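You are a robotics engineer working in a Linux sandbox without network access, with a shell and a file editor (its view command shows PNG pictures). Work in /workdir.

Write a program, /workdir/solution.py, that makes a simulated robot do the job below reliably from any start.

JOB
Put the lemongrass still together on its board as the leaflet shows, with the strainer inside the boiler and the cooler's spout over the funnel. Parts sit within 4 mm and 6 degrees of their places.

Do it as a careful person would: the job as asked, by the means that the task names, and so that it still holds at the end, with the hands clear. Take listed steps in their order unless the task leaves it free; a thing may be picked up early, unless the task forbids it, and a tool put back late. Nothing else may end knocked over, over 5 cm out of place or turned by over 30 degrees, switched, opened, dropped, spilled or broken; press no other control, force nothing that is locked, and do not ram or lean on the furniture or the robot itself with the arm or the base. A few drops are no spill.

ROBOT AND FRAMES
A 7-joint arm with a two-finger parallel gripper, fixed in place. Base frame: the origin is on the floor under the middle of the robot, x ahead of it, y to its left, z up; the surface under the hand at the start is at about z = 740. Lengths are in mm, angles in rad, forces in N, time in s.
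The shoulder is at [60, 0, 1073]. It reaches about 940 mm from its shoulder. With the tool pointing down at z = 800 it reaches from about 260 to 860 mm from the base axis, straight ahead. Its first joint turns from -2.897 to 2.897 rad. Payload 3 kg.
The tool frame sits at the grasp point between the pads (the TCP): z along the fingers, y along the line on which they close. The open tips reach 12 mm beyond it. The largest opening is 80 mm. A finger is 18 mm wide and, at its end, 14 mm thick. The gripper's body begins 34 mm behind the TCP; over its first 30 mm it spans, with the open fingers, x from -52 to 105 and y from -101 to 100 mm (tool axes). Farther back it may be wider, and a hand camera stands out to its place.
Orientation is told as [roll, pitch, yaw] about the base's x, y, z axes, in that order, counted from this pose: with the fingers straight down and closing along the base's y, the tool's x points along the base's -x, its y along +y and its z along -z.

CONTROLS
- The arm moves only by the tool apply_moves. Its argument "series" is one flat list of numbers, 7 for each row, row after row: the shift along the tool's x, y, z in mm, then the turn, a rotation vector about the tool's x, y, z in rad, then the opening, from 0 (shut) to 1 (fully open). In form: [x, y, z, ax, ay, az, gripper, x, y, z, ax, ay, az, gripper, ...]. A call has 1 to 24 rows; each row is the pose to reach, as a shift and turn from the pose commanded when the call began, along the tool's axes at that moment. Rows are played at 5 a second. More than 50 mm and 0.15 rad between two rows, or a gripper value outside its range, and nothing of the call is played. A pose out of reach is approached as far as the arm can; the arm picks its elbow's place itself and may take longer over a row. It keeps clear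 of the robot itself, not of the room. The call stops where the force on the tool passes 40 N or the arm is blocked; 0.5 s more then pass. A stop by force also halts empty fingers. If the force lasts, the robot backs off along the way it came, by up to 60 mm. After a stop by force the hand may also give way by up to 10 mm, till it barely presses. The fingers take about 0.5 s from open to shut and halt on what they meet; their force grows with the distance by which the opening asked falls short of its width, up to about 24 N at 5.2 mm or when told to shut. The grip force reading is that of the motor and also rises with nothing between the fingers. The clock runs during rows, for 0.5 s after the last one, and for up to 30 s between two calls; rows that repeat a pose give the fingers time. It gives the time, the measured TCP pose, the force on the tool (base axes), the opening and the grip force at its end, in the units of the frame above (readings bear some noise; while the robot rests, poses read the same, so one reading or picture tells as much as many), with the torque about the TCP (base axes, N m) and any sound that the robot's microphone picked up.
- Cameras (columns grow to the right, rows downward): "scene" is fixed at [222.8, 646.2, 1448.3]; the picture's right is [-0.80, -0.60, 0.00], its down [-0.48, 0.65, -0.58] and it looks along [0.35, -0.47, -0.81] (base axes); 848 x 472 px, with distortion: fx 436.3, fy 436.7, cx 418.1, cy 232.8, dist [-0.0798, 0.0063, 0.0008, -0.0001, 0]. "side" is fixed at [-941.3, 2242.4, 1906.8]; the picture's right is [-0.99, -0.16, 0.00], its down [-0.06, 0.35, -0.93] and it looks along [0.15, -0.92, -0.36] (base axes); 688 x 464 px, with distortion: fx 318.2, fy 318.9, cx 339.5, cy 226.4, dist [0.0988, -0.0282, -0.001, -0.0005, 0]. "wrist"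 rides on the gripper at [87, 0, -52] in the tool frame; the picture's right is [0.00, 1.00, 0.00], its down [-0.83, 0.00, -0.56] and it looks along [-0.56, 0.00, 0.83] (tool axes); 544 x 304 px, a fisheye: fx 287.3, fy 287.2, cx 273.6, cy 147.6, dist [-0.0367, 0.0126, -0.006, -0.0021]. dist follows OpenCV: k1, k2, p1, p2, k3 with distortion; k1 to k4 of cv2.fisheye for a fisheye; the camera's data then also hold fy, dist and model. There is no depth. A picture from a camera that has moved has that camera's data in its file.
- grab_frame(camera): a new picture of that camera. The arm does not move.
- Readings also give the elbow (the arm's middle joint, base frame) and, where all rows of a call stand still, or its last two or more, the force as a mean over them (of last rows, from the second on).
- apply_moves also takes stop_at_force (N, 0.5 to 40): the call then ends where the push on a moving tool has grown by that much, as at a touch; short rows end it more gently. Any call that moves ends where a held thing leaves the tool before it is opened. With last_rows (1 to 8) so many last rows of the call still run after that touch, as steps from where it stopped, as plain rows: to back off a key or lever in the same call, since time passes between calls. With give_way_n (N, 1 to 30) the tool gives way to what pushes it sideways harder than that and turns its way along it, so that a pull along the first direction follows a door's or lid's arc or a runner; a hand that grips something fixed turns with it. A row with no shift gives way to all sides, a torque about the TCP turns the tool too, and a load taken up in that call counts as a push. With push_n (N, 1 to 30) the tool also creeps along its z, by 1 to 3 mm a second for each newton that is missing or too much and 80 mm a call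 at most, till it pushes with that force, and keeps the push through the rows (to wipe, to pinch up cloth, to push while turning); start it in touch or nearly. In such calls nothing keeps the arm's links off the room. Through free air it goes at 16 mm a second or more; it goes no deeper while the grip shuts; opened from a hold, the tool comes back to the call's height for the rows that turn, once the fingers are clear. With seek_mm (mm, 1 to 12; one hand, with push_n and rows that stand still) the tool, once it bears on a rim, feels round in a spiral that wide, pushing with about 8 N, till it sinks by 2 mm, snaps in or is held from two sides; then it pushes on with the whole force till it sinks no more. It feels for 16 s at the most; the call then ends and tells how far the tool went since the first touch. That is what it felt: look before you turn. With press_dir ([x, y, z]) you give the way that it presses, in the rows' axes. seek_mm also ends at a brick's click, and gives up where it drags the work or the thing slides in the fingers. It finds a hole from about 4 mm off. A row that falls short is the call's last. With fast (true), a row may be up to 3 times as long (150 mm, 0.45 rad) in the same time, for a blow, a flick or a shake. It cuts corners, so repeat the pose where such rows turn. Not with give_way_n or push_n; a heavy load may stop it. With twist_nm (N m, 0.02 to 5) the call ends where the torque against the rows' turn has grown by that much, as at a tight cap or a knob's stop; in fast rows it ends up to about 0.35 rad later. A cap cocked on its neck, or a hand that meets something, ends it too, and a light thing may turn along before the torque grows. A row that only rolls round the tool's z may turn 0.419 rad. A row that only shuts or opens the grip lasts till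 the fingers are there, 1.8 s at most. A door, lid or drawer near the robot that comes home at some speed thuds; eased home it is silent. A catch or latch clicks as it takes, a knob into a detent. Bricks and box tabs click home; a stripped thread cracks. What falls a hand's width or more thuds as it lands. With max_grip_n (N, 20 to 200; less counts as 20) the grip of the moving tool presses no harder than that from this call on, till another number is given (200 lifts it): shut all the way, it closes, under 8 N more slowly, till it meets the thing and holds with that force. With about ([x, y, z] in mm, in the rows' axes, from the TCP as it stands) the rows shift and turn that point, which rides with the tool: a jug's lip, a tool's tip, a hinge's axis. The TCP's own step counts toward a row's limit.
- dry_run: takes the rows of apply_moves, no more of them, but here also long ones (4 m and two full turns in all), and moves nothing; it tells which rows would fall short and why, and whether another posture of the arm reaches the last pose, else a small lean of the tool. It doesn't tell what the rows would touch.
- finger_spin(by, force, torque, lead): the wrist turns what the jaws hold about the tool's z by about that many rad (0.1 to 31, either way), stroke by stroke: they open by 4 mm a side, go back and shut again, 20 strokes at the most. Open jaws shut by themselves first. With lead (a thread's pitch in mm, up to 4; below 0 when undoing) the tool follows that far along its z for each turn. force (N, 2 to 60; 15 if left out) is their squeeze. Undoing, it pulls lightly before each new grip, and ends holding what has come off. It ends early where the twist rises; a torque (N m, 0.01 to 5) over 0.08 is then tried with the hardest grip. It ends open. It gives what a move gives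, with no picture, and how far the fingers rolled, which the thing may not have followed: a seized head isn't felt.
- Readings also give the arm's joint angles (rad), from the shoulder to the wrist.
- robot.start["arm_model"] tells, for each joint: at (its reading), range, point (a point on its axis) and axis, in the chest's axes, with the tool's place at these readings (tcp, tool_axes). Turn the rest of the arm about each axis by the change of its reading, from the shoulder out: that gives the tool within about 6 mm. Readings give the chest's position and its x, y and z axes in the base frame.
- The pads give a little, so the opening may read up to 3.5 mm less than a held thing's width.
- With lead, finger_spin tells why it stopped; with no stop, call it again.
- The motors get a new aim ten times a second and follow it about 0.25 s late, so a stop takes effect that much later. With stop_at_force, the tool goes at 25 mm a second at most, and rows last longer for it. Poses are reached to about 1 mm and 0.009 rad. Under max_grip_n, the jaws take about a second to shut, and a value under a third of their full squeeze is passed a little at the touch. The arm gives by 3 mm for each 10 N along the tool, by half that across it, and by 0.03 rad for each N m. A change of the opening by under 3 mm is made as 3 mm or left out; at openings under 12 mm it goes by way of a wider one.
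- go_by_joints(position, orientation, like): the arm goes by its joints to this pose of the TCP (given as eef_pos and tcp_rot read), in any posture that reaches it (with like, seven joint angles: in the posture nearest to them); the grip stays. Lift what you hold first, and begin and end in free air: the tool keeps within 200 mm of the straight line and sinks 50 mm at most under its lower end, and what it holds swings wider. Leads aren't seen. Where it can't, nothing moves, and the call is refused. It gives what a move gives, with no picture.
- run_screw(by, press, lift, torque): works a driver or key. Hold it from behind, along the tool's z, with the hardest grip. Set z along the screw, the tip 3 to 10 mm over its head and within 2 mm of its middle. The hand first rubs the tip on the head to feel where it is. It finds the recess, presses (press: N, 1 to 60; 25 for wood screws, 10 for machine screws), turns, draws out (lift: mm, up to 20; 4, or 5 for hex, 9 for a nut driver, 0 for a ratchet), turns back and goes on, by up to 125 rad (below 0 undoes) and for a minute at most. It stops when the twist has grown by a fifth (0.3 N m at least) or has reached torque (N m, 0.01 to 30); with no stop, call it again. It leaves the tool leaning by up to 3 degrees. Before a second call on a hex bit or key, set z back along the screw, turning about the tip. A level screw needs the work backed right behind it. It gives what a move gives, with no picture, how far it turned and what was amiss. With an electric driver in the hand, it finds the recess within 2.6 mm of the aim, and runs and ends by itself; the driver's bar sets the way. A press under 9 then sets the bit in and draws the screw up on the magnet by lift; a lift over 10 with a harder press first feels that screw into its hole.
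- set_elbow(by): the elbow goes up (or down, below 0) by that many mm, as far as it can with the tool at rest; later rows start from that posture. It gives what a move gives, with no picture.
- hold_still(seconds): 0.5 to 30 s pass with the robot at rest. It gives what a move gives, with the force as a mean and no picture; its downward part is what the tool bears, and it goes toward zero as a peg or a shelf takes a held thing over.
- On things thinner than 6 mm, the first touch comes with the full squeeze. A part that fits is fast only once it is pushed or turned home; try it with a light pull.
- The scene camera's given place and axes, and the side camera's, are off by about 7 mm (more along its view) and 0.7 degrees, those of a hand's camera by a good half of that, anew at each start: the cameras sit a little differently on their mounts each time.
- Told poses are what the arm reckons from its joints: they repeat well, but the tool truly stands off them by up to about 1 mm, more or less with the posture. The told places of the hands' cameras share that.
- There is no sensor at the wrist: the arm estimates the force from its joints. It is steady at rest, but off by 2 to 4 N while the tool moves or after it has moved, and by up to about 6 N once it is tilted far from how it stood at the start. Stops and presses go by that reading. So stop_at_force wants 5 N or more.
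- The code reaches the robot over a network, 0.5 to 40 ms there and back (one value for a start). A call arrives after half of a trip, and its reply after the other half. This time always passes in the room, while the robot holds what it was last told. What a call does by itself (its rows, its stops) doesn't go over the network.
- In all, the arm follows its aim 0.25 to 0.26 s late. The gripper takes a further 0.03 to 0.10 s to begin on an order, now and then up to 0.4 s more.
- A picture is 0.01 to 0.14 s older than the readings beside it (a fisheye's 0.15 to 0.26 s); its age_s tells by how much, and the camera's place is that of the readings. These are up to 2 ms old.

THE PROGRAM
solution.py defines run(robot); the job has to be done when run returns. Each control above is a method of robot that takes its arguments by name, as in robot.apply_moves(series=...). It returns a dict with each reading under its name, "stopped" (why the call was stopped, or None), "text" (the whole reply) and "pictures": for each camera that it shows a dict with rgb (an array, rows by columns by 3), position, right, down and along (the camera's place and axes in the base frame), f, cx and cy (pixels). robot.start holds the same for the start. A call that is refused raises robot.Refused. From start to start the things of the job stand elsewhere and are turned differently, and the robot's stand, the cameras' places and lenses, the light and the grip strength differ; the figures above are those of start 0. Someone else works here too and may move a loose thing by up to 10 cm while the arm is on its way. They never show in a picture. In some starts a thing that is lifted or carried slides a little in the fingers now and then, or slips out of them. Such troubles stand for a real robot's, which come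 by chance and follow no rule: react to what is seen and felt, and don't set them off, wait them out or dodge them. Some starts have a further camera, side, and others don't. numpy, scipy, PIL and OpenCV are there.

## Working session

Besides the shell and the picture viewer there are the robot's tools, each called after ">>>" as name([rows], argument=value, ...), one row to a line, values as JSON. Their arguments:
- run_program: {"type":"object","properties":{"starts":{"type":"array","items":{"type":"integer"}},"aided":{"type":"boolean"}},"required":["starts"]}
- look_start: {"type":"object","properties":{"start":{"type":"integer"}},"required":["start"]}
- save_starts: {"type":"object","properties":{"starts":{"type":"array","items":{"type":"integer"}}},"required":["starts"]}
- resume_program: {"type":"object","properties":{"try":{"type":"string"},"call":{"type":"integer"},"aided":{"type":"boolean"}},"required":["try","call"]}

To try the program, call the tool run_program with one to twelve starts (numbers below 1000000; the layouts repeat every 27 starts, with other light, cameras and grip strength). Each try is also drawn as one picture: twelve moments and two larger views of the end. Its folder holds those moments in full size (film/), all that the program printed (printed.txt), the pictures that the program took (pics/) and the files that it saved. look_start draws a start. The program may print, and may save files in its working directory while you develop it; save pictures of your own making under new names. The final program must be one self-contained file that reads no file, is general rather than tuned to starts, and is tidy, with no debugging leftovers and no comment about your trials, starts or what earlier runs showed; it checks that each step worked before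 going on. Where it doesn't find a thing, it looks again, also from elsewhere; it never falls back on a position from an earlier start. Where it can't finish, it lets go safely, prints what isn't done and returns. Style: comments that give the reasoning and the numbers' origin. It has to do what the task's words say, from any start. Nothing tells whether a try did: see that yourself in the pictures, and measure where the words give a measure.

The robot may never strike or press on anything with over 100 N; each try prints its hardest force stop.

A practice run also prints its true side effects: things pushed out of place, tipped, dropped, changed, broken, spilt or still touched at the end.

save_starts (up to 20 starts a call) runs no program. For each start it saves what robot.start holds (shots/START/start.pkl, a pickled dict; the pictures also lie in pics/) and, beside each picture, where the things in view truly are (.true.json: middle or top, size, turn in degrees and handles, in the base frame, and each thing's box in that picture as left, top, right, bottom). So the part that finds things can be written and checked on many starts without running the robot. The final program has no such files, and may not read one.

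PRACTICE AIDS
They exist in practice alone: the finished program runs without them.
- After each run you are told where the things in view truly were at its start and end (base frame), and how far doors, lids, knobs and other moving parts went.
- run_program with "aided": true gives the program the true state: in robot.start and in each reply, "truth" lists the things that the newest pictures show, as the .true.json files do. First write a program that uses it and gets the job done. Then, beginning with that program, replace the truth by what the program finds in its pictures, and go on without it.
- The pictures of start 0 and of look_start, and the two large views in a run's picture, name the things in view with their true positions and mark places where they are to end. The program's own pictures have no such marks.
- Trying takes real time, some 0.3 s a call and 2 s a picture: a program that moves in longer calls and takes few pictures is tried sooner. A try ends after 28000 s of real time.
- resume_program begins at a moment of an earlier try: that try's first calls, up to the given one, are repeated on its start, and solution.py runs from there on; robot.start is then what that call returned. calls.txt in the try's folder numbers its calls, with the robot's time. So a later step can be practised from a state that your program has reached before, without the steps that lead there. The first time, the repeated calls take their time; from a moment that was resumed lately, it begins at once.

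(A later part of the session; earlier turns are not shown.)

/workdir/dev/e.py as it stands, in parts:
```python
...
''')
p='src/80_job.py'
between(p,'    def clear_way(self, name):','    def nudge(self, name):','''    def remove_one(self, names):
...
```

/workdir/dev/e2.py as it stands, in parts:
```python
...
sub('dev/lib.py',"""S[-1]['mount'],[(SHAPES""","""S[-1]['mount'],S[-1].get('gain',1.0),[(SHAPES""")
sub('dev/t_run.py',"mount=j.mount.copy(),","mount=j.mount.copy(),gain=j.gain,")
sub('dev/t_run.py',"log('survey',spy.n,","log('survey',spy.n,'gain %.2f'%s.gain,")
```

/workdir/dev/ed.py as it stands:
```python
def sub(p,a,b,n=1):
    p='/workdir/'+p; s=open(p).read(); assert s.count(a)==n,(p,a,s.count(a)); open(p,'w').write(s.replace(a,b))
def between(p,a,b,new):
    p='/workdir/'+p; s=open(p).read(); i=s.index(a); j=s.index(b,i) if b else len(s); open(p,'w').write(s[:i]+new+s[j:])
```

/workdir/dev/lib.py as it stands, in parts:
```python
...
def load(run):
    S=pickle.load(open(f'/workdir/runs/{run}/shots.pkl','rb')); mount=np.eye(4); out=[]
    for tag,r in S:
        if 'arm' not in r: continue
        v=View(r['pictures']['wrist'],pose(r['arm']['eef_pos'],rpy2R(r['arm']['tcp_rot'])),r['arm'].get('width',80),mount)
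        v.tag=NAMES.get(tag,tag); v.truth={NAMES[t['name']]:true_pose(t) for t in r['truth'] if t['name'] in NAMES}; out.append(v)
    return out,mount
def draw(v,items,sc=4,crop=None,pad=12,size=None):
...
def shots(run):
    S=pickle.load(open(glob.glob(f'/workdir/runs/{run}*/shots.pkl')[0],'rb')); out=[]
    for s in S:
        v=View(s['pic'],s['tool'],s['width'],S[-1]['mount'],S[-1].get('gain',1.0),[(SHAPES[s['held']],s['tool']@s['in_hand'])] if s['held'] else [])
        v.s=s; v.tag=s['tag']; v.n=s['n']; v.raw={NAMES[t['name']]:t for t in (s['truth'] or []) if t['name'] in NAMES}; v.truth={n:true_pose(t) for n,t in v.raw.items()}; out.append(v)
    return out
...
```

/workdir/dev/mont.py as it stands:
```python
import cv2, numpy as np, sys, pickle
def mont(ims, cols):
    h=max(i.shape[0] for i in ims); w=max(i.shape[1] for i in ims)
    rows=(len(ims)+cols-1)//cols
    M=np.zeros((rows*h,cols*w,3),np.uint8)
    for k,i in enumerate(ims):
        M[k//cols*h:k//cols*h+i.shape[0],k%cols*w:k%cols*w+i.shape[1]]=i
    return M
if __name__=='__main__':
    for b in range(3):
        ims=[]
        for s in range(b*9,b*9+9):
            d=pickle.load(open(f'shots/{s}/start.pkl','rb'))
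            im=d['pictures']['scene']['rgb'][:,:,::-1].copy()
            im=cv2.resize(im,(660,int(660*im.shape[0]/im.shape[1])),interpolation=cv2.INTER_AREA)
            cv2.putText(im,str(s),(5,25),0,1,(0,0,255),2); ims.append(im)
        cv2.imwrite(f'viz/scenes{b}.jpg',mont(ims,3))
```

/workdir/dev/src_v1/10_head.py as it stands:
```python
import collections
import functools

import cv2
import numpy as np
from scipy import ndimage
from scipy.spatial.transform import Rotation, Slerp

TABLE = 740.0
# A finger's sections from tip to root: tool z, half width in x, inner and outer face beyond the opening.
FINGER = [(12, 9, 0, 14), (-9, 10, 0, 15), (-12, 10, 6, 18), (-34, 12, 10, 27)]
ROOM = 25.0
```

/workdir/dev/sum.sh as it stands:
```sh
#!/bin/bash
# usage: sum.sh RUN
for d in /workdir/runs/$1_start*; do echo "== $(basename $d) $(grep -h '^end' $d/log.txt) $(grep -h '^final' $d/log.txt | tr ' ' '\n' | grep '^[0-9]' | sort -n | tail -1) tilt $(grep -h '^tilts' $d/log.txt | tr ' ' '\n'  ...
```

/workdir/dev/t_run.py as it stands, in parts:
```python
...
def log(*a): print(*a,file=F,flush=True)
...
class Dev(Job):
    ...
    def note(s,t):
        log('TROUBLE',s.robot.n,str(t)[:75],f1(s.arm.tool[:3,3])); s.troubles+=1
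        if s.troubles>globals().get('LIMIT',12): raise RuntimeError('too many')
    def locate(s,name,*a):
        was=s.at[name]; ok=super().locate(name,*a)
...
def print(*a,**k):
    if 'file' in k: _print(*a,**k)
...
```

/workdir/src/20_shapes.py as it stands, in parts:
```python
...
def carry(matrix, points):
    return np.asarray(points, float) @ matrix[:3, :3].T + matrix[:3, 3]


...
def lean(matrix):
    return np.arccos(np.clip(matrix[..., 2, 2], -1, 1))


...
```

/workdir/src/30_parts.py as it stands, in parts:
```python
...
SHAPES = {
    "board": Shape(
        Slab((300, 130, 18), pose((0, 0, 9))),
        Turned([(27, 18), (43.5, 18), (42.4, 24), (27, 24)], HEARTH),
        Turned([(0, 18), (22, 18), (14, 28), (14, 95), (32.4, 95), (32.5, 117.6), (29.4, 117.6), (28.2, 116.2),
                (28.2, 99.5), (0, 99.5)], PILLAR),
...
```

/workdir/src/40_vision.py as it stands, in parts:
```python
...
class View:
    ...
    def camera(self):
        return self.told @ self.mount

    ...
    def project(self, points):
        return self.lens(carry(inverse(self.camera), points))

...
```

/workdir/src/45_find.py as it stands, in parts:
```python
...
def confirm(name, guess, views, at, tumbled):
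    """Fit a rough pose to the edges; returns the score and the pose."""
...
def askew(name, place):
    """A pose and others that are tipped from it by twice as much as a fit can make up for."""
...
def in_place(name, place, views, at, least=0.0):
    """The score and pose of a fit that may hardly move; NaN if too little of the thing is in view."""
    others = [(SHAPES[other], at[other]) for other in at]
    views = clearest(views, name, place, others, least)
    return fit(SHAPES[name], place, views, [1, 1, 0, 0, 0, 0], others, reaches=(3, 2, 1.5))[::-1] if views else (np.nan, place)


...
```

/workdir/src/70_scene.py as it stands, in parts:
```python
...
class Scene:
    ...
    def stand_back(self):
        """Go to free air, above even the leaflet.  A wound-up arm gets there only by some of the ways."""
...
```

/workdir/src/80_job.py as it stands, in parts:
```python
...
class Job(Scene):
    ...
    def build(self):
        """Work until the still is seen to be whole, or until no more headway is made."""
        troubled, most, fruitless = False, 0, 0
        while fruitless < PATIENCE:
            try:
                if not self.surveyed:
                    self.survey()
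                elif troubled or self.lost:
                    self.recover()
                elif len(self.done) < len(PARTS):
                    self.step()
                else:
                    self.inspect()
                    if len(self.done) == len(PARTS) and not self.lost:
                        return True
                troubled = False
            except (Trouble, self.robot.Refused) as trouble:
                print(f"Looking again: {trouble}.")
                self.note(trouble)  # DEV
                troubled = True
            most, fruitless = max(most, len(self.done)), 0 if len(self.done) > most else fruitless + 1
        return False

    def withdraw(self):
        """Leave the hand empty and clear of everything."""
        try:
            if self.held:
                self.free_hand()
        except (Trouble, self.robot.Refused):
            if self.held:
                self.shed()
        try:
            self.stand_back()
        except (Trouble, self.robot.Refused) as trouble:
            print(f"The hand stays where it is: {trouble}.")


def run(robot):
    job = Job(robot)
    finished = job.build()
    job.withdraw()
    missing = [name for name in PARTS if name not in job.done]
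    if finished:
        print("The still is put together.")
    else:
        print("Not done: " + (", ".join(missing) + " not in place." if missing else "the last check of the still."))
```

```bash
cd /workdir && cat src/10_head.py src/20_shapes.py; cat dev/build.sh
```

```text
"""Put the lemongrass still together on its board.

The wrist camera finds every thing by fitting its known shape to the edges in a few pictures.
Each part is taken, carried low over the table, lined up with its seat in one picture that
shows both, and lowered until it bears.  Whatever has moved or fallen is sought and taken anew.
"""

import collections
import functools
import itertools

import cv2
import numpy as np
from scipy import ndimage
from scipy.spatial.transform import Rotation, Slerp

TABLE = 740.0  # height of the table's top
# A finger's sections from tip to root: tool z, half width in x, inner and outer face beyond the opening.
FINGER = [(12, 9, 0, 14), (-9, 10, 0, 15), (-12, 10, 6, 18), (-34, 12, 10, 27)]

# ----------------------------------------------------------------------------
# Geometry.  A pose is a 4 x 4 matrix; lengths are in mm.
# ----------------------------------------------------------------------------

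UP = np.array([0.0, 0.0, 1.0])


def unit(v):
    return v / (np.linalg.norm(v, axis=-1, keepdims=True) + 1e-12)


def dot(first, second):
    return (first * second).sum(-1)


def turn(vector):
    return Rotation.from_rotvec(vector).as_matrix()


def about(axis, angle):
    """The turn (or a stack of turns) about the x, y or z axis."""
    return turn(np.multiply.outer(angle, np.eye(3)[axis]))


def pose(position=(0, 0, 0), axes=np.eye(3)):
    matrix = np.zeros(np.broadcast_shapes(np.shape(position)[:-1], np.shape(axes)[:-2]) + (4, 4))
    matrix[..., :3, :3], matrix[..., :3, 3], matrix[..., 3, 3] = axes, position, 1.0
    return matrix


def upright(x, y, z, yaw=0.0):
    return pose((x, y, z), about(2, yaw))


def inverse(matrix):
    return pose(-matrix[:3, :3].T @ matrix[:3, 3], matrix[:3, :3].T)


def carry(matrix, points):
    return np.asarray(points, float) @ matrix[:3, :3].T + matrix[:3, 3]


def shifted(matrix, shift):
    return pose(matrix[..., :3, 3] + shift, matrix[..., :3, :3])


def apart(first, second):
    """Distance and angle between poses."""
    trace = (first[..., :3, :3] * second[..., :3, :3]).sum((-2, -1))
    return np.linalg.norm(first[..., :3, 3] - second[..., :3, 3], axis=-1), np.arccos(np.clip((trace - 1) / 2, -1, 1))


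def heading(matrix):
    return np.arctan2(matrix[1, 0], matrix[0, 0])


def lean(matrix):
    return np.arccos(np.clip(matrix[..., 2, 2], -1, 1))


def wrap(angle):
    return (angle + np.pi) % (2 * np.pi) - np.pi


def to_segments(points, starts, ends):
    """Distance from each point to the nearest of some line segments."""
    along = ends - starts
    offset = points[..., None, :] - starts
    share = np.clip((offset * along).sum(-1) / (along * along).sum(-1), 0, 1)
    return np.linalg.norm(offset - share[..., None] * along, axis=-1).min(-1)


# Each solid tells how far points are from it (negative inside) and which
# edges, as points with their directions, an eye at some place could see.

class Turned:
    """A solid of revolution; its outline (radius, height) runs up the outside."""

    CELL, BORDER = 0.5, 12.0
    CREASE = np.radians(42)  # gentler bends are shaded smoothly and show no line

    def __init__(self, outline, at=0.0):
        self.outline = np.array(outline, float)
        self.at = np.array([at, 0.0, 0.0])
        self.step = np.roll(self.outline, -1, 0) - self.outline
        self.normal = unit(self.step[:, ::-1] * [1, -1])
        before = np.roll(self.step, 1, 0)
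        self.bend = wrap(np.arctan2(*self.step.T[::-1]) - np.arctan2(*before.T[::-1]))
        self.low = np.array([0.0, self.outline[:, 1].min() - self.BORDER])
        self.high = self.outline.max(0) + self.BORDER
        grid = np.stack(np.meshgrid(*(np.arange(a, b + 1, self.CELL) for a, b in zip(self.low, self.high)),
                                    indexing="ij"), -1)
        walls = (self.outline[:, 0] > 0) | (self.step[:, 0] != 0)
        starts, ends = self.outline[walls], (self.outline + self.step)[walls]
        r, z = grid[..., :1], grid[..., 1:] + 1e-6
        crossing = starts[:, 0] + (z - starts[:, 1]) * (ends - starts)[:, 0] / ((ends - starts)[:, 1] + 1e-9)
        inside = (((starts[:, 1] > z) != (ends[:, 1] > z)) & (r < crossing)).sum(-1) % 2
        self.table = to_segments(grid, starts, ends) * (1 - 2 * inside)

    def distance(self, points):
        local = points - self.at
        flat = np.stack([np.hypot(local[..., 0], local[..., 1]), local[..., 2]], -1)
        near = np.clip(flat, self.low, self.high)
        cell = np.rint((near - self.low) / self.CELL).astype(int)
        return np.hypot(*np.moveaxis(flat - near, -1, 0)) + self.table[cell[..., 0], cell[..., 1]]

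    def edges(self, eye, spacing):
        x, y, height = eye - self.at
        away, bearing = np.hypot(x, y) + 1e-6, np.arctan2(y, x)
        points, directions = [], []
        for k, (r, z) in enumerate(self.outline):
            if r > 0:  # the circle through this corner: a crease, or part of the silhouette
                angle = bearing + np.linspace(0, 2 * np.pi, max(10, int(2 * np.pi * r / spacing)), endpoint=False)
                sight = np.stack([away * np.cos(angle - bearing) - r, np.full(len(angle), height - z)], -1)
                faces = sight @ self.normal[[k - 1, k]].T > 0
                shown = faces.any(1) if abs(self.bend[k]) > self.CREASE else faces[:, 0] != faces[:, 1]
                angle = angle[shown if self.bend[k] > 0 else shown & faces.all(1)]
                points.append(np.stack([r * np.cos(angle), r * np.sin(angle), np.full(len(angle), z)], -1))
                directions.append(np.stack([-np.sin(angle), np.cos(angle), 0 * angle], -1))
            out, up = self.normal[k]
            grazing = (out * r + up * (z - height)) / (out * away) if out > 0.05 else 2
            if abs(grazing) < 1:  # the two lines along which the eye grazes this wall
                count = max(1, int(np.linalg.norm(self.step[k]) / spacing))
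                line = self.outline[k] + (np.arange(count)[:, None] + 0.5) / count * self.step[k]
                for angle in bearing + np.arccos(grazing) * np.array([-1, 1]):
                    axes = np.array([[np.cos(angle), np.sin(angle), 0], UP])
                    points.append(line @ axes)
                    directions.append(np.tile(unit(self.step[k]) @ axes, (count, 1)))
        return np.vstack(points) + self.at, np.vstack(directions)


class Tube:
    """A round bar along a line of points (x, z) in the part's middle plane."""

    def __init__(self, line, radius):
        self.line, self.radius = np.insert(np.array(line, float), 1, 0.0, axis=1), radius

    def distance(self, points):
        return to_segments(points, self.line[:-1], self.line[1:]) - self.radius

    def edges(self, eye, spacing):
        middles, directions = along_lines(self.line[:-1], self.line[1:], spacing)
        side = self.radius * unit(np.cross(directions, middles - eye))
        points, tangents = [middles + side, middles - side], [directions, directions]
        angle = np.linspace(0, 2 * np.pi, max(8, int(2 * np.pi * self.radius / spacing)), endpoint=False)
        for k, corner in enumerate(self.line):
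            bend = 0 < k < len(self.line) - 1
            if bend or corner[2] == 0:  # the outside of a bend, or an end that it stands on
                axis = unit(corner - eye) if bend else UP
                ring = turn(np.outer(angle, axis)) @ unit(np.cross(axis, (1, 0.01, 0)))
                if bend:
                    ring = ring[(ring @ (self.line[[k - 1, k + 1]] - corner).T < 0).all(1)]
                points.append(corner + self.radius * ring)
                tangents.append(np.cross(axis, ring))
        return np.vstack(points), np.vstack(tangents)


class Slab:
    """A box of the given size about a pose."""

    def __init__(self, size, place):
        self.half, self.place = np.array(size) / 2, place

    def distance(self, points):
        beyond = np.abs(carry(inverse(self.place), points)) - self.half
        return np.linalg.norm(np.maximum(beyond, 0), axis=-1) + np.minimum(beyond.max(-1), 0)

    def edges(self, eye, spacing):
        top = self.half * [[-1, -1, 1], [1, -1, 1], [1, 1, 1], [-1, 1, 1]]
        corners = carry(self.place, np.vstack([top, top * [1, 1, -1]]))
        return along_lines(corners, corners[[1, 2, 3, 0, 5, 6, 7, 4]], 2 * spacing)


class Backing(Slab):
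    """Room that is taken up, though no edges of it show."""

    def edges(self, eye, spacing):
        return np.zeros((2, 0, 3))


def along_lines(starts, ends, spacing):
    points, directions = [], []
    for start, end in zip(starts, ends):
        count = max(1, int(np.linalg.norm(end - start) / spacing))
        points.append(start + (np.arange(count)[:, None] + 0.5) / count * (end - start))
        directions.append(np.tile(unit(end - start), (count, 1)))
    return np.vstack(points), np.vstack(directions)


class Shape:
    """Solids in a thing's own frame, whose origin is at its foot."""

    error = 0.5  # mm by which an outline may be off

    def __init__(self, *solids):
        self.solids = solids
        eyes = 500 * np.array([[1, 0, 0], [-1, 0, 0], [0, 1, 0], [0, -1, 0], [0.1, 0, 1], [0.1, 0, -1]])
        self.skin = np.vstack([solid.edges(eye, 8.0)[0] for solid in solids for eye in eyes])
        self.middle = (self.skin.min(0) + self.skin.max(0)) / 2
        self.radius = np.linalg.norm(self.skin - self.middle, axis=1).max()

    def distance(self, points):
        return np.min([solid.distance(points) for solid in self.solids], axis=0)

    def hides(self, points, eye, slack=0.5):
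        """Which of the points this shape hides from the eye (all in its own frame)."""
        way = unit(eye - points)
        nearest = ((self.middle - points) * way).sum(1)
        passes = np.linalg.norm(points + nearest[:, None] * way - self.middle, axis=1) < self.radius
        gone = np.maximum(1.5, nearest - self.radius)
        end = np.minimum(nearest + self.radius, np.linalg.norm(eye - points, axis=1))
        hidden = np.zeros(len(points), bool)
        active = np.flatnonzero(passes & (gone < end))
        while len(active):  # each ray strides on by the room that it has
            room = self.distance(points[active] + gone[active, None] * way[active])
            hidden[active] = room < -slack
            gone[active] += np.maximum(room, 1.5)
            active = active[~hidden[active] & (gone[active] < end[active])]
        return hidden

    def edges(self, eye, spacing):
        points, directions = (np.vstack(part) for part in zip(*(s.edges(eye, spacing) for s in self.solids)))
        shown = ~self.hides(points, eye)
        return points[shown], directions[shown]


class Beyond:
    """All that lies behind a pose's x-y plane: the table under its top, or a wall."""

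    middle, radius = np.zeros(3), np.inf

    @staticmethod
    def distance(points):
        return points[..., 2]
#!/bin/bash
# usage: build.sh [extra dev files]  -> solution.py ; without extras the DEV lines are left out
cd /workdir
if [ $# -eq 0 ]; then cat src/*.py | grep -v '# DEV$' > solution.py; else cat src/*.py "$@" > solution.py; fi
python3 -c "import ast;ast.parse(open('solution.py').read())" && wc -l solution.py
```

```bash
cd /workdir && python3 - <<'E'
import pickle,glob,json,numpy as np
rows=[]
for f in sorted(glob.glob('shots/*/start.pkl'),key=lambda f:int(f.split('/')[1])):
    s=pickle.load(open(f,'rb')); d=f.rsplit('/',1)[0]; z=[]
    for t in glob.glob(d+'/**/*.true.json',recursive=True):
        J=json.load(open(t)); J=J if isinstance(J,list) else J.get('things',J)
        for x in J:
            if isinstance(x,dict) and 'foot_top_z' in x and 'board' in x['name']: z.append(x['foot_top_z'][0])
    rows.append([*s['chest position'],*s['eef_pos'],min(z) if z else np.nan,*s['arm_model']['joints'][1]['point']] if isinstance(s['arm_model'],dict) and 'joints' in s['arm_model'] else [*s['chest position'],*s['eef_pos'],min(z) if z else np.nan])
R=np.array(rows); print(len(R)); print(np.round(np.nanmin(R,0),1)); print(np.round(np.nanmax(R,0),1))
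E
cd dev && python3 - <<'E'
from ed import *
p='src/80_job.py'
sub(p,'''            except (Trouble, self.robot.Refused) as trouble:
                print(f"Looking again''','''            except Exception as trouble:  # a refused call or a fit that breaks down has the same remedy: a fresh look
                print(f"Looking again''')
between(p,'    def withdraw(self):','def run(robot):','''    def withdraw(self):
        """Leave the hand empty and clear of everything; what fails is tried once more, in a plainer way."""
        for let_go in self.free_hand, self.shed:
            try:
                if self.held:
                    let_go()
                return self.stand_back()
            except Exception as trouble:
                print(f"While withdrawing: {trouble}.")


''')
sub('dev/t_run.py',"s.troubles+=1\n","s.troubles+=1\n        if not isinstance(t,Trouble): log('Error',traceback.format_exc())\n")
E
cd .. && dev/build.sh dev/t_run.py
```

```text
40
[-2.0000e-01 -2.0000e-01  1.0727e+03  2.7800e+01 -2.2230e+02  9.9270e+02
  7.4000e+02]
[3.0000e-01 2.0000e-01 1.0732e+03 5.4440e+02 5.1130e+02 1.0977e+03
 7.4000e+02]
2054 solution.py
```

>>> run_program(starts=[68,69,70,71,73,74,75,76,77,79,80,81], aided=true)

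```text
start 68: the program ran to its end; ended at 849 s after 409 calls; force stops 0; side effects: none; picture: runs/037_start68/film.png
truly, at the start (base frame, mm): still board middle [494.0, 315.0, 799.0], turned 139.0 degrees; spirit lamp middle [383.0, 226.0, 758.0], turned -51.0 degrees; black pot stand middle [73.0, 589.0, 764.0], turned 129.0 degrees; copper boiler middle [232.0, 445.0, 780.0], turned -52.0 degrees; lemongrass strainer middle [419.0, 623.0, 771.0], turned -161.0 degrees; copper dome middle [283.0, 654.0, 781.0], turned 124.0 degrees; amber bottle middle [662.0, -19.0, 769.0], turned -174.0 degrees; small funnel middle [465.0, 143.0, 758.0], turned -12.0 degrees; copper cooler middle [586.0, 68.0, 791.0], turned 41.0 degrees; copper pipe middle [699.0, 360.0, 769.0], turned 153.0 degrees; thermometer middle [838.0, 223.0, 756.0], turned -115.0 degrees; drilled block middle [732.0, 166.0, 748.0], turned -45.0 degrees
truly, at the end (base frame, mm): still board middle [494.0, 315.0, 799.0], turned 139.0 degrees; spirit lamp middle [558.0, 259.0, 776.0], turned -33.0 degrees; black pot stand middle [557.0, 259.0, 782.0], turned 113.0 degrees; copper boiler middle [557.0, 259.0, 839.0], turned -48.0 degrees; lemongrass strainer middle [557.0, 258.0, 870.0], turned -157.0 degrees; copper dome middle [557.0, 258.0, 902.0], turned 128.0 degrees; amber bottle middle [410.0, 388.0, 787.0], turned 24.0 degrees; small funnel middle [409.0, 389.0, 819.0], turned -53.0 degrees; copper cooler middle [446.0, 357.0, 891.0], turned 139.0 degrees; copper pipe middle [510.0, 300.0, 958.0], turned 138.0 degrees; thermometer middle [541.0, 273.0, 991.0], turned -106.0 degrees
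10 1

start 69: the program ran to its end; ended at 537 s after 288 calls; force stops 0; side effects: none; picture: runs/037_start69/film.png
truly, at the start (base frame, mm): still board middle [518.0, 469.0, 799.0], turned -42.0 degrees; spirit lamp middle [352.0, 442.0, 758.0], turned -49.0 degrees; black pot stand middle [224.0, 485.0, 764.0], turned 52.0 degrees; copper boiler middle [305.0, 609.0, 780.0], turned 37.0 degrees; lemongrass strainer middle [381.0, 353.0, 771.0], turned -6.0 degrees; copper dome middle [396.0, 734.0, 781.0], turned 122.0 degrees; amber bottle middle [700.0, 310.0, 769.0], turned 38.0 degrees; small funnel middle [770.0, 282.0, 758.0], turned 120.0 degrees; copper cooler middle [628.0, 161.0, 791.0], turned 163.0 degrees; copper pipe middle [892.0, 177.0, 773.0], turned -28.0 degrees; thermometer middle [712.0, 109.0, 756.0], turned 126.0 degrees
truly, at the end (base frame, mm): still board middle [518.0, 469.0, 799.0], turned -42.0 degrees; black pot stand middle [456.0, 525.0, 782.0], turned 56.0 degrees; copper boiler middle [456.0, 525.0, 839.0], turned 40.0 degrees; copper dome middle [456.0, 526.0, 902.0], turned 125.0 degrees; amber bottle middle [602.0, 395.0, 787.0], turned 31.0 degrees; small funnel middle [602.0, 395.0, 819.0], turned 110.0 degrees; copper cooler middle [566.0, 427.0, 891.0], turned -42.0 degrees; copper pipe middle [503.0, 484.0, 958.0], turned -42.0 degrees; thermometer middle [471.0, 512.0, 991.0], turned 130.0 degrees; leaflet middle [803.0, 539.0, 873.0], turned -51.0 degrees
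10 0

start 70: the program ran to its end; ended at 716 s after 338 calls; force stops 0; side effects: none; picture: runs/037_start70/film.png
truly, at the start (base frame, mm): still board middle [557.0, 339.0, 799.0], turned -47.0 degrees; spirit lamp middle [201.0, 550.0, 758.0], turned -19.0 degrees; black pot stand middle [251.0, 439.0, 764.0], turned 129.0 degrees; copper boiler middle [391.0, 500.0, 780.0], turned 124.0 degrees; lemongrass strainer middle [191.0, 651.0, 771.0], turned -41.0 degrees; copper dome middle [409.0, 675.0, 781.0], turned 61.0 degrees; amber bottle middle [755.0, -18.0, 769.0], turned -12.0 degrees; small funnel middle [453.0, 254.0, 758.0], turned -11.0 degrees; copper cooler middle [653.0, 66.0, 791.0], turned -75.0 degrees; copper pipe middle [673.0, 432.0, 769.0], turned -25.0 degrees; thermometer middle [503.0, 172.0, 756.0], turned -128.0 degrees
truly, at the end (base frame, mm): still board middle [557.0, 339.0, 799.0], turned -47.0 degrees; black pot stand middle [499.0, 401.0, 782.0], turned 142.0 degrees; copper boiler middle [499.0, 401.0, 839.0], turned 122.0 degrees; copper dome middle [498.0, 401.0, 902.0], turned 59.0 degrees; amber bottle middle [634.0, 257.0, 787.0], turned 1.0 degrees; small funnel middle [634.0, 257.0, 819.0], turned 47.0 degrees; copper cooler middle [600.0, 292.0, 891.0], turned -47.0 degrees; copper pipe middle [541.0, 355.0, 958.0], turned -47.0 degrees; thermometer middle [512.0, 385.0, 991.0], turned -130.0 degrees; leaflet middle [717.0, 651.0, 873.0], turned -37.0 degrees
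10 0

start 71: the program ran to its end; ended at 639 s after 330 calls; force stops 0; side effects: none; picture: runs/037_start71/film.png
truly, at the start (base frame, mm): still board middle [351.0, 362.0, 799.0], turned 39.0 degrees; spirit lamp middle [150.0, 367.0, 758.0], turned 160.0 degrees; black pot stand middle [22.0, 528.0, 764.0], turned -79.0 degrees; copper boiler middle [249.0, 506.0, 780.0], turned 137.0 degrees; lemongrass strainer middle [158.0, 653.0, 771.0], turned -20.0 degrees; copper dome middle [322.0, 619.0, 781.0], turned 97.0 degrees; amber bottle middle [576.0, 59.0, 769.0], turned -25.0 degrees; small funnel middle [593.0, 300.0, 758.0], turned 56.0 degrees; copper cooler middle [403.0, 137.0, 791.0], turned -44.0 degrees; copper pipe middle [504.0, 285.0, 769.0], turned -131.0 degrees; thermometer middle [789.0, 306.0, 756.0], turned 43.0 degrees; drilled block middle [697.0, 131.0, 748.0], turned -45.0 degrees
truly, at the end (base frame, mm): still board middle [351.0, 362.0, 799.0], turned 39.0 degrees; spirit lamp middle [286.0, 308.0, 776.0], turned 140.0 degrees; black pot stand middle [285.0, 309.0, 782.0], turned -69.0 degrees; copper boiler middle [285.0, 309.0, 839.0], turned 131.0 degrees; lemongrass strainer middle [286.0, 309.0, 870.0], turned -26.0 degrees; copper dome middle [286.0, 310.0, 902.0], turned 91.0 degrees; amber bottle middle [437.0, 434.0, 787.0], turned 9.0 degrees; small funnel middle [437.0, 434.0, 819.0], turned -39.0 degrees; copper cooler middle [401.0, 403.0, 891.0], turned 40.0 degrees; copper pipe middle [335.0, 350.0, 958.0], turned 39.0 degrees; thermometer middle [304.0, 323.0, 991.0], turned 38.0 degrees; leaflet middle [608.0, 614.0, 873.0], turned -45.0 degrees
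10 0

start 73: the program ran to its end; ended at 671 s after 349 calls; force stops 0; side effects: none; picture: runs/037_start73/film.png
truly, at the start (base frame, mm): still board middle [558.0, 323.0, 799.0], turned -50.0 degrees; spirit lamp middle [292.0, 391.0, 758.0], turned -96.0 degrees; black pot stand middle [245.0, 508.0, 764.0], turned 37.0 degrees; copper boiler middle [393.0, 609.0, 780.0], turned 22.0 degrees; lemongrass strainer middle [174.0, 701.0, 771.0], turned -62.0 degrees; copper dome middle [323.0, 795.0, 781.0], turned -72.0 degrees; amber bottle middle [735.0, 423.0, 769.0], turned 8.0 degrees; small funnel middle [595.0, 483.0, 758.0], turned -140.0 degrees; copper cooler middle [426.0, 191.0, 791.0], turned -106.0 degrees; copper pipe middle [742.0, 29.0, 769.0], turned 91.0 degrees; thermometer middle [770.0, 366.0, 756.0], turned -42.0 degrees
truly, at the end (base frame, mm): still board middle [504.0, 370.0, 799.0], turned -51.0 degrees; black pot stand middle [451.0, 435.0, 782.0], turned 34.0 degrees; copper boiler middle [450.0, 435.0, 839.0], turned 17.0 degrees; lemongrass strainer middle [449.0, 435.0, 870.0], turned -67.0 degrees; copper dome middle [450.0, 436.0, 902.0], turned -32.0 degrees; amber bottle middle [575.0, 284.0, 787.0], turned 34.0 degrees; small funnel middle [575.0, 283.0, 819.0], turned 170.0 degrees; copper cooler middle [545.0, 321.0, 891.0], turned -51.0 degrees; copper pipe middle [490.0, 388.0, 958.0], turned -50.0 degrees; thermometer middle [464.0, 420.0, 991.0], turned -77.0 degrees; leaflet middle [704.0, 672.0, 873.0], turned -45.0 degrees
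10 1

start 74: the program ran to its end; ended at 598 s after 300 calls; force stops 0; side effects: none; picture: runs/037_start74/film.png
truly, at the start (base frame, mm): still board middle [341.0, 431.0, 799.0], turned -51.0 degrees; spirit lamp middle [339.0, 774.0, 758.0], turned 67.0 degrees; black pot stand middle [9.0, 590.0, 764.0], turned 33.0 degrees; copper boiler middle [195.0, 645.0, 780.0], turned 21.0 degrees; lemongrass strainer middle [62.0, 747.0, 771.0], turned 81.0 degrees; copper dome middle [188.0, 838.0, 781.0], turned 37.0 degrees; amber bottle middle [202.0, 383.0, 769.0], turned -163.0 degrees; small funnel middle [343.0, 225.0, 758.0], turned 32.0 degrees; copper cooler middle [477.0, 178.0, 791.0], turned 174.0 degrees; copper pipe middle [499.0, 477.0, 769.0], turned -11.0 degrees; thermometer middle [700.0, 344.0, 756.0], turned -87.0 degrees
truly, at the end (base frame, mm): still board middle [341.0, 431.0, 799.0], turned -51.0 degrees; spirit lamp middle [287.0, 497.0, 776.0], turned 30.0 degrees; black pot stand middle [288.0, 498.0, 782.0], turned 13.0 degrees; copper boiler middle [288.0, 498.0, 839.0], turned 15.0 degrees; lemongrass strainer middle [287.0, 498.0, 870.0], turned 74.0 degrees; copper dome middle [287.0, 498.0, 902.0], turned 31.0 degrees; amber bottle middle [411.0, 344.0, 787.0], turned -34.0 degrees; small funnel middle [411.0, 344.0, 819.0], turned -34.0 degrees; copper cooler middle [381.0, 381.0, 891.0], turned -52.0 degrees; copper pipe middle [327.0, 449.0, 958.0], turned -51.0 degrees; thermometer middle [300.0, 480.0, 991.0], turned -92.0 degrees; leaflet middle [615.0, 626.0, 873.0], turned -41.0 degrees
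10 0

start 75: the program ran to its end; ended at 596 s after 304 calls; force stops 0; side effects: none; picture: runs/037_start75/film.png
truly, at the start (base frame, mm): still board middle [574.0, -139.0, 799.0], turned -90.0 degrees; spirit lamp middle [449.0, -82.0, 758.0], turned 146.0 degrees; black pot stand middle [423.0, 55.0, 764.0], turned 85.0 degrees; copper boiler middle [631.0, 107.0, 780.0], turned 3.0 degrees; lemongrass strainer middle [387.0, 248.0, 771.0], turned 37.0 degrees; copper dome middle [793.0, 251.0, 781.0], turned 136.0 degrees; amber bottle middle [355.0, -49.0, 769.0], turned -78.0 degrees; small funnel middle [365.0, -414.0, 758.0], turned -40.0 degrees; copper cooler middle [421.0, -253.0, 791.0], turned -27.0 degrees; copper pipe middle [397.0, -580.0, 769.0], turned -80.0 degrees; thermometer middle [707.0, -203.0, 756.0], turned 2.0 degrees
truly, at the end (base frame, mm): still board middle [574.0, -139.0, 799.0], turned -90.0 degrees; spirit lamp middle [575.0, -53.0, 776.0], turned 131.0 degrees; black pot stand middle [576.0, -53.0, 782.0], turned 114.0 degrees; copper boiler middle [576.0, -53.0, 839.0], turned 3.0 degrees; lemongrass strainer middle [576.0, -53.0, 870.0], turned 36.0 degrees; copper dome middle [577.0, -53.0, 902.0], turned 135.0 degrees; amber bottle middle [575.0, -251.0, 787.0], turned -107.0 degrees; small funnel middle [574.0, -251.0, 819.0], turned -25.0 degrees; copper cooler middle [574.0, -203.0, 891.0], turned -91.0 degrees; copper pipe middle [575.0, -117.0, 958.0], turned -91.0 degrees; thermometer middle [576.0, -75.0, 991.0], turned 2.0 degrees
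10 0

start 76: the program ran to its end; ended at 704 s after 333 calls; force stops 0; side effects: none; picture: runs/037_start76/film.png
truly, at the start (base frame, mm): still board middle [716.0, -143.0, 799.0], turned 3.0 degrees; spirit lamp middle [807.0, 115.0, 758.0], turned -116.0 degrees; black pot stand middle [676.0, 302.0, 764.0], turned -59.0 degrees; copper boiler middle [639.0, 125.0, 780.0], turned -97.0 degrees; lemongrass strainer middle [895.0, 208.0, 771.0], turned -58.0 degrees; copper dome middle [806.0, 9.0, 781.0], turned 77.0 degrees; amber bottle middle [501.0, -130.0, 769.0], turned 99.0 degrees; small funnel middle [654.0, -355.0, 762.0], turned -84.0 degrees; copper cooler middle [546.0, -468.0, 791.0], turned -144.0 degrees; copper pipe middle [824.0, -391.0, 769.0], turned -91.0 degrees; thermometer middle [567.0, -272.0, 756.0], turned -147.0 degrees
truly, at the end (base frame, mm): still board middle [716.0, -143.0, 799.0], turned 3.0 degrees; black pot stand middle [631.0, -146.0, 782.0], turned -131.0 degrees; copper boiler middle [632.0, -146.0, 839.0], turned -94.0 degrees; copper dome middle [631.0, -147.0, 902.0], turned 80.0 degrees; amber bottle middle [827.0, -137.0, 787.0], turned -118.0 degrees; small funnel middle [826.0, -137.0, 819.0], turned 174.0 degrees; copper cooler middle [779.0, -138.0, 891.0], turned 4.0 degrees; copper pipe middle [694.0, -144.0, 958.0], turned 3.0 degrees; thermometer middle [652.0, -147.0, 991.0], turned -144.0 degrees; leaflet middle [993.0, -142.0, 873.0], turned -89.0 degrees; drilled block middle [693.0, -391.0, 748.0], turned -84.0 degrees
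10 1

start 77: the program ran to its end; ended at 748 s after 371 calls; force stops 0; side effects: none; picture: runs/037_start77/film.png
truly, at the start (base frame, mm): still board middle [608.0, 135.0, 799.0], turned -85.0 degrees; spirit lamp middle [495.0, 416.0, 758.0], turned 146.0 degrees; black pot stand middle [441.0, 219.0, 764.0], turned 134.0 degrees; copper boiler middle [651.0, 377.0, 780.0], turned 77.0 degrees; lemongrass strainer middle [391.0, 503.0, 771.0], turned 25.0 degrees; copper dome middle [507.0, 578.0, 781.0], turned -30.0 degrees; amber bottle middle [422.0, 96.0, 769.0], turned 46.0 degrees; small funnel middle [760.0, -112.0, 758.0], turned -65.0 degrees; copper cooler middle [453.0, -251.0, 791.0], turned -144.0 degrees; copper pipe middle [460.0, -119.0, 769.0], turned -60.0 degrees; thermometer middle [774.0, -180.0, 756.0], turned 41.0 degrees
truly, at the end (base frame, mm): still board middle [608.0, 135.0, 799.0], turned -85.0 degrees; black pot stand middle [600.0, 220.0, 782.0], turned 139.0 degrees; copper boiler middle [600.0, 220.0, 839.0], turned 83.0 degrees; copper dome middle [601.0, 220.0, 902.0], turned -21.0 degrees; amber bottle middle [617.0, 23.0, 787.0], turned 21.0 degrees; small funnel middle [617.0, 23.0, 819.0], turned -90.0 degrees; copper cooler middle [614.0, 72.0, 891.0], turned -85.0 degrees; copper pipe middle [607.0, 157.0, 958.0], turned -85.0 degrees; thermometer middle [603.0, 199.0, 991.0], turned 46.0 degrees; leaflet middle [926.0, 94.0, 873.0], turned -89.0 degrees
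10 2

start 79: the program ran to its end; ended at 528 s after 283 calls; force stops 0; side effects: none; picture: runs/037_start79/film.png
truly, at the start (base frame, mm): still board middle [570.0, 220.0, 799.0], turned -41.0 degrees; spirit lamp middle [456.0, 128.0, 758.0], turned -64.0 degrees; black pot stand middle [238.0, 476.0, 764.0], turned -32.0 degrees; copper boiler middle [378.0, 378.0, 780.0], turned 60.0 degrees; lemongrass strainer middle [390.0, 643.0, 771.0], turned -7.0 degrees; copper dome middle [488.0, 558.0, 781.0], turned -23.0 degrees; amber bottle middle [544.0, 37.0, 769.0], turned -37.0 degrees; small funnel middle [721.0, 323.0, 758.0], turned -21.0 degrees; copper cooler middle [813.0, -133.0, 791.0], turned 0.0 degrees; copper pipe middle [892.0, 107.0, 773.0], turned -14.0 degrees; thermometer middle [627.0, -49.0, 756.0], turned -166.0 degrees
truly, at the end (base frame, mm): still board middle [570.0, 220.0, 799.0], turned -41.0 degrees; spirit lamp middle [507.0, 276.0, 776.0], turned -75.0 degrees; black pot stand middle [507.0, 276.0, 782.0], turned -27.0 degrees; copper boiler middle [507.0, 275.0, 839.0], turned 64.0 degrees; lemongrass strainer middle [507.0, 275.0, 870.0], turned -1.0 degrees; copper dome middle [506.0, 275.0, 902.0], turned -19.0 degrees; amber bottle middle [655.0, 147.0, 787.0], turned -32.0 degrees; small funnel middle [655.0, 147.0, 819.0], turned 71.0 degrees; copper cooler middle [618.0, 179.0, 891.0], turned -41.0 degrees; copper pipe middle [553.0, 234.0, 958.0], turned -40.0 degrees; thermometer middle [522.0, 262.0, 991.0], turned -162.0 degrees; leaflet middle [873.0, 394.0, 873.0], turned -46.0 degrees
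10 0

start 80: the program ran to its end; ended at 1017 s after 458 calls; force stops 0; side effects: none; picture: runs/037_start80/film.png
truly, at the start (base frame, mm): still board middle [451.0, 244.0, 799.0], turned -147.0 degrees; spirit lamp middle [282.0, 331.0, 758.0], turned 3.0 degrees; black pot stand middle [102.0, 557.0, 764.0], turned 102.0 degrees; copper boiler middle [219.0, 454.0, 780.0], turned 50.0 degrees; lemongrass strainer middle [416.0, 717.0, 771.0], turned 104.0 degrees; copper dome middle [422.0, 460.0, 781.0], turned -131.0 degrees; amber bottle middle [576.0, 172.0, 769.0], turned 139.0 degrees; small funnel middle [755.0, 290.0, 758.0], turned 164.0 degrees; copper cooler middle [616.0, -71.0, 791.0], turned 24.0 degrees; copper pipe middle [758.0, 139.0, 773.0], turned -48.0 degrees; thermometer middle [538.0, 109.0, 756.0], turned 12.0 degrees
truly, at the end (base frame, mm): still board middle [451.0, 244.0, 799.0], turned -147.0 degrees; black pot stand middle [521.0, 290.0, 782.0], turned 105.0 degrees; copper boiler middle [521.0, 290.0, 839.0], turned 53.0 degrees; copper dome middle [522.0, 290.0, 902.0], turned -128.0 degrees; amber bottle middle [357.0, 183.0, 787.0], turned 65.0 degrees; small funnel middle [356.0, 184.0, 819.0], turned -118.0 degrees; copper cooler middle [397.0, 209.0, 891.0], turned -148.0 degrees; copper pipe middle [469.0, 255.0, 958.0], turned -147.0 degrees; thermometer middle [504.0, 277.0, 991.0], turned 15.0 degrees
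10 2

start 81: the program ran to its end; ended at 631 s after 307 calls; force stops 0; side effects: none; picture: runs/037_start81/film.png
truly, at the start (base frame, mm): still board middle [653.0, 249.0, 799.0], turned -31.0 degrees; spirit lamp middle [590.0, 92.0, 758.0], turned 11.0 degrees; black pot stand middle [267.0, 380.0, 764.0], turned 24.0 degrees; copper boiler middle [446.0, 410.0, 780.0], turned -34.0 degrees; lemongrass strainer middle [561.0, 537.0, 771.0], turned 27.0 degrees; copper dome middle [349.0, 515.0, 781.0], turned 166.0 degrees; amber bottle middle [409.0, 167.0, 769.0], turned 70.0 degrees; small funnel middle [789.0, -179.0, 758.0], turned -13.0 degrees; copper cooler middle [639.0, -4.0, 791.0], turned -168.0 degrees; copper pipe middle [851.0, 59.0, 773.0], turned -40.0 degrees; thermometer middle [921.0, 107.0, 756.0], turned -102.0 degrees
truly, at the end (base frame, mm): still board middle [653.0, 249.0, 799.0], turned -31.0 degrees; spirit lamp middle [581.0, 293.0, 776.0], turned 11.0 degrees; black pot stand middle [579.0, 292.0, 782.0], turned 23.0 degrees; copper boiler middle [579.0, 291.0, 839.0], turned -34.0 degrees; lemongrass strainer middle [578.0, 291.0, 870.0], turned 27.0 degrees; copper dome middle [578.0, 292.0, 902.0], turned 166.0 degrees; amber bottle middle [750.0, 191.0, 787.0], turned 10.0 degrees; small funnel middle [751.0, 191.0, 819.0], turned -164.0 degrees; copper cooler middle [707.0, 216.0, 891.0], turned -31.0 degrees; copper pipe middle [633.0, 260.0, 958.0], turned -30.0 degrees; thermometer middle [599.0, 280.0, 991.0], turned -133.0 degrees; leaflet middle [934.0, 344.0, 873.0], turned -48.0 degrees
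10 0
```

```bash
cd /workdir; dev/sum.sh 037 100 6
```

```text
== 037_start68 end 10 t 849.1 cpu 119 MB 401 1.4 tilt 0 gain 1.26
TROUBLE 76  9: the held thing left the tool; the  (207.2 610.3 810.6)
   seek 122 stand 0.73 err (1.2 -0.6 0.0) tilt 0/0
== 037_start69 end 10 t 536.9 cpu 84 MB 465 1.9 tilt 0 gain 1.00
== 037_start70 end 10 t 715.8 cpu 90 MB 400 1.4 tilt 0 gain 1.18
== 037_start71 end 10 t 639.4 cpu 87 MB 461 1.8 tilt 0 gain 1.00
== 037_start73 end 10 t 670.7 cpu 103 MB 581 1.2 tilt 0 gain 1.13
TROUBLE 72  8: the force on the tool changed by a (423.4 400.0 808.0)
   lose 92 board err (54.2 -48.1 -0.1) yaw 1.2 tilt 0/0
   seek 102 board 0.75 err (0.2 -0.6 0.0) yaw 0.1 tilt 0/0
== 037_start74 end 10 t 597.6 cpu 87 MB 460 1.5 tilt 0 gain 1.33
== 037_start75 end 10 t 595.9 cpu 86 MB 411 2.2 tilt 0 gain 1.10
== 037_start76 end 10 t 703.6 cpu 115 MB 415 1.6 tilt 0 gain 1.00
   lose 124 strainer err (0.6 1.9 -0.1) tilt 0/0
TROUBLE 124 the strainer did not stay where it was put (602.5 -177.8 968.5)
   seek 160 strainer 0.77 err (-0.7 -0.5 0.8) tilt 0/0
== 037_start77 end 10 t 748.2 cpu 135 MB 463 1.5 tilt 0 gain 1.01
TROUBLE 127  6: the held thing left the tool; the  (553.4 491.5 837.0)
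   seek 163 dome 0.76 err (0.1 0.3 0.0) tilt 0/0
   lose 169 dome err (-7.5 -62.5 0.0) tilt 0/0
TROUBLE 171 the dome could not be taken: things are not where they were (519.0 543.7 896.0)
   seek 204 dome 0.61 err (0.9 0.6 0.0) tilt 0/0
== 037_start79 end 10 t 527.8 cpu 82 MB 407 1.8 tilt 0 gain 1.15
== 037_start80 end 10 t 1017.4 cpu 188 MB 516 2.0 tilt 0 gain 1.12
TROUBLE 97 not found: strainer (793.7 135.5 940.1)
   lose 213 strainer err (-13.5 -66.2 0.2) tilt 0/1
TROUBLE 215 the strainer could not be taken: things are not where they were (387.4 724.6 873.8)
   seek 249 strainer 0.54 err (-1.4 -0.3 0.0) tilt 0/0
== 037_start81 end 10 t 631.1 cpu 110 MB 470 4.2 tilt 10 gain 1.26
```

```bash
cd /workdir && sed -n '/^thermometer call/,$p' runs/037_start81/log.txt | cut -c1-170 | head -40; grep -n "survey\|TROUBLE" runs/037_start80/log.txt | cut -c1-250 | head -5
```

```text
thermometer call 261 t 546.4 cost 9.3 lean 30 pitch 30 width 36
   locate 265 thermometer True 0.47 moved (0.8 0.4 -0.0) err (0.3 0.1 0.1) tilt 0/0
   locate 267 thermometer True 0.69 moved (2.4 0.6 -0.0) err (2.7 0.7 0.1) tilt 0/0
   hand 273  0.74 slid (-0.1 0.0 -0.1) (0.2 0.0 -0.1) err (3.7 0.5 0.0) tilt 0/0 w 34.6
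   hand 278  0.53 slid (0.1 -0.2 -0.0) (0.0 0.4 0.0) err (3.3 -0.9 0.3) tilt 0/0 w 34.6
   locate 278 pipe True 0.76 moved (0.1 0.4 0.0) err (-0.5 -0.4 -0.1) yaw -0.5 tilt 0/0
      call 280 t 581.2 stopped in row 8: force F [-1.2, -1.1, 0.7] w 34.6
   hand 281  0.56 slid (0.2 0.1 -0.0) (-0.2 0.1 0.1) err (3.1 -0.8 0.8) tilt 1/1 w 34.6
   lower 11.9
   locate 283 pipe True 0.72 moved (-0.1 0.3 0.0) err (-0.5 -0.1 -0.1) yaw -0.6 tilt 0/0
      call 285 t 585.4 stopped in row 6: force F [-0.6, -1.1, 2.2] w 34.6
   hand 286  0.55 slid (0.1 -0.0 -0.1) (-0.1 0.1 -0.0) err (3.2 -1.0 -0.3) tilt 0/0 w 34.6
   lower 11.8
      call 290 t 592.0 stopped in row 9: force F [1.0, -1.1, 2.2] w 34.6
   lower -0.1
   locate 294 thermometer True 0.37 moved (-0.7 -0.3 -0.0) mid (597.6 280.3 990.9) true (599.0 280.0 991.0) tilt 0/10
   rel (-62.3 -1.2 231.0) yaw -102
   locate 305 board True 0.74 moved (0.3 0.1 0.0) err (-0.9 -0.0 -0.1) yaw 0.4 tilt 0/0
   examine 305 thermometer True 0.33 misfit 1.2 0.0 mid (597.8 280.3 990.9) true (599.0 280.0 991.0) tilt 0/10
   examine 305 funnel True 0.75 misfit 0.5 0.0 err (-0.9 -0.5 -0.1) tilt 0/0
   examine 305 strainer False nan misfit 0.8 0.0 err (0.7 -0.1 -0.1) tilt 0/0
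   examine 305 lamp False nan misfit 2.1 0.0 err (-0.0 -0.4 -0.1) tilt 0/0
final lamp 0.9 stan 1.4 boil 1.0 stra 1.0 dome 1.4 bott 1.0 funn 1.0 cool 0.9 pipe 0.8 ther 4.2
tilts 0 0 0 0 0 0 0 0 0 10
end 10 t 631.1 cpu 110 MB 470
5:TROUBLE 97 not found: strainer (793.7 135.5 940.1)
9:survey 142 gain 1.12 mount (3.5 -0.1 3.6) (-0.1 -0.1 0.3) cool err (0.2 -0.3 0.6) yaw -0.0 tilt 0/0 pipe err (-0.5 0.1 -0.5) yaw 1.0 tilt 0/0
45:TROUBLE 215 the strainer could not be taken: things are not where they were (387.4 724.6 873.8)
```

```bash
cd /workdir/dev && cat > t_x.py <<'E'
from lib import *
V=shots('037_start81'); n='thermometer'
W=[v for v in V if v.n>=294]; ims=[]
at=W[-1].s['at']; p=at[n]; oth=[(SHAPES[o],q) for o,q in at.items() if o!=n]
for v in W:
    c=v.project(carry(p,(0,0,22))); r=int(40*287/np.linalg.norm(v.camera[:3,3]-p[:3,3]))
    crop=[max(0,int(c[0]-r)),max(0,int(c[1]-r)),min(544,int(c[0]+r)),min(304,int(c[1]+r))]
    im=draw(v,[(SHAPES[n],p,oth)],crop=crop,size=300); ims.append(im)
cv2.imwrite('/workdir/viz/a.jpg',mont(ims,3))
others={o:q for o,q in at.items() if o!=n}
print(in_place(n,p,W[1:],others,0.6)[0]); sc,q=confirm(n,p,W[1:],others,True); print(sc,np.degrees(lean(q)),(q-p)[:3,3])
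for g in askew(n,p):
    sc,q=confirm(n,g,W[1:],others,True); print('%.2f %.1f'%(sc,np.degrees(lean(q))),end='; ')
E
python3 t_x.py; cat t_th.py | head -30
```

```text
0.33328277
0.48503748 5.567007033014971 [ 0.13210022 -1.35231595  0.58592081]
0.49 5.6; 0.44 5.2; 0.58 9.4; 0.44 8.1; 0.46 8.2; 0.44 10.4; 0.44 5.7; 0.41 7.0; 0.59 10.5; from lib import *
GP=pickle.load(open('gainP.pkl','rb'))
for r in sorted(glob.glob('/workdir/runs/02[68]_start*')):
    name=os.path.basename(r); V=shots(name); groups=[]; 
    for v in V: v.gain=float(np.clip(60/GP[name][0],1,3))
    for i,v in enumerate(V):
        if v.tag=='inspect' and V[i-1].tag!='inspect' and i+4<len(V):
            k=i
            while k<len(V) and V[k].tag=='inspect': k+=1
            groups.append(V[i:i+5])
    for G in groups:
        t=[v.raw['thermometer'] for v in G if 'thermometer' in v.raw]
        if not t or t[0]['centre'][2]<950: continue
        j=job_at(G[0]); n='thermometer'; j.at[n]=G[0].s['at'].get(n,G[0].s['lost'].get(n)); p=j.at[n]
        s0=j.score_in_place(n,G); s1,q=confirm(n,p,G,j.others(n),True); ok=j.examine(n,G)
        print(name,'true tilt',t[0]['tilt'],'in place %.2f free %.2f tilt %.1f'%(s0,s1,np.degrees(lean(q))),ok,n in j.at and j.seated(n))
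```

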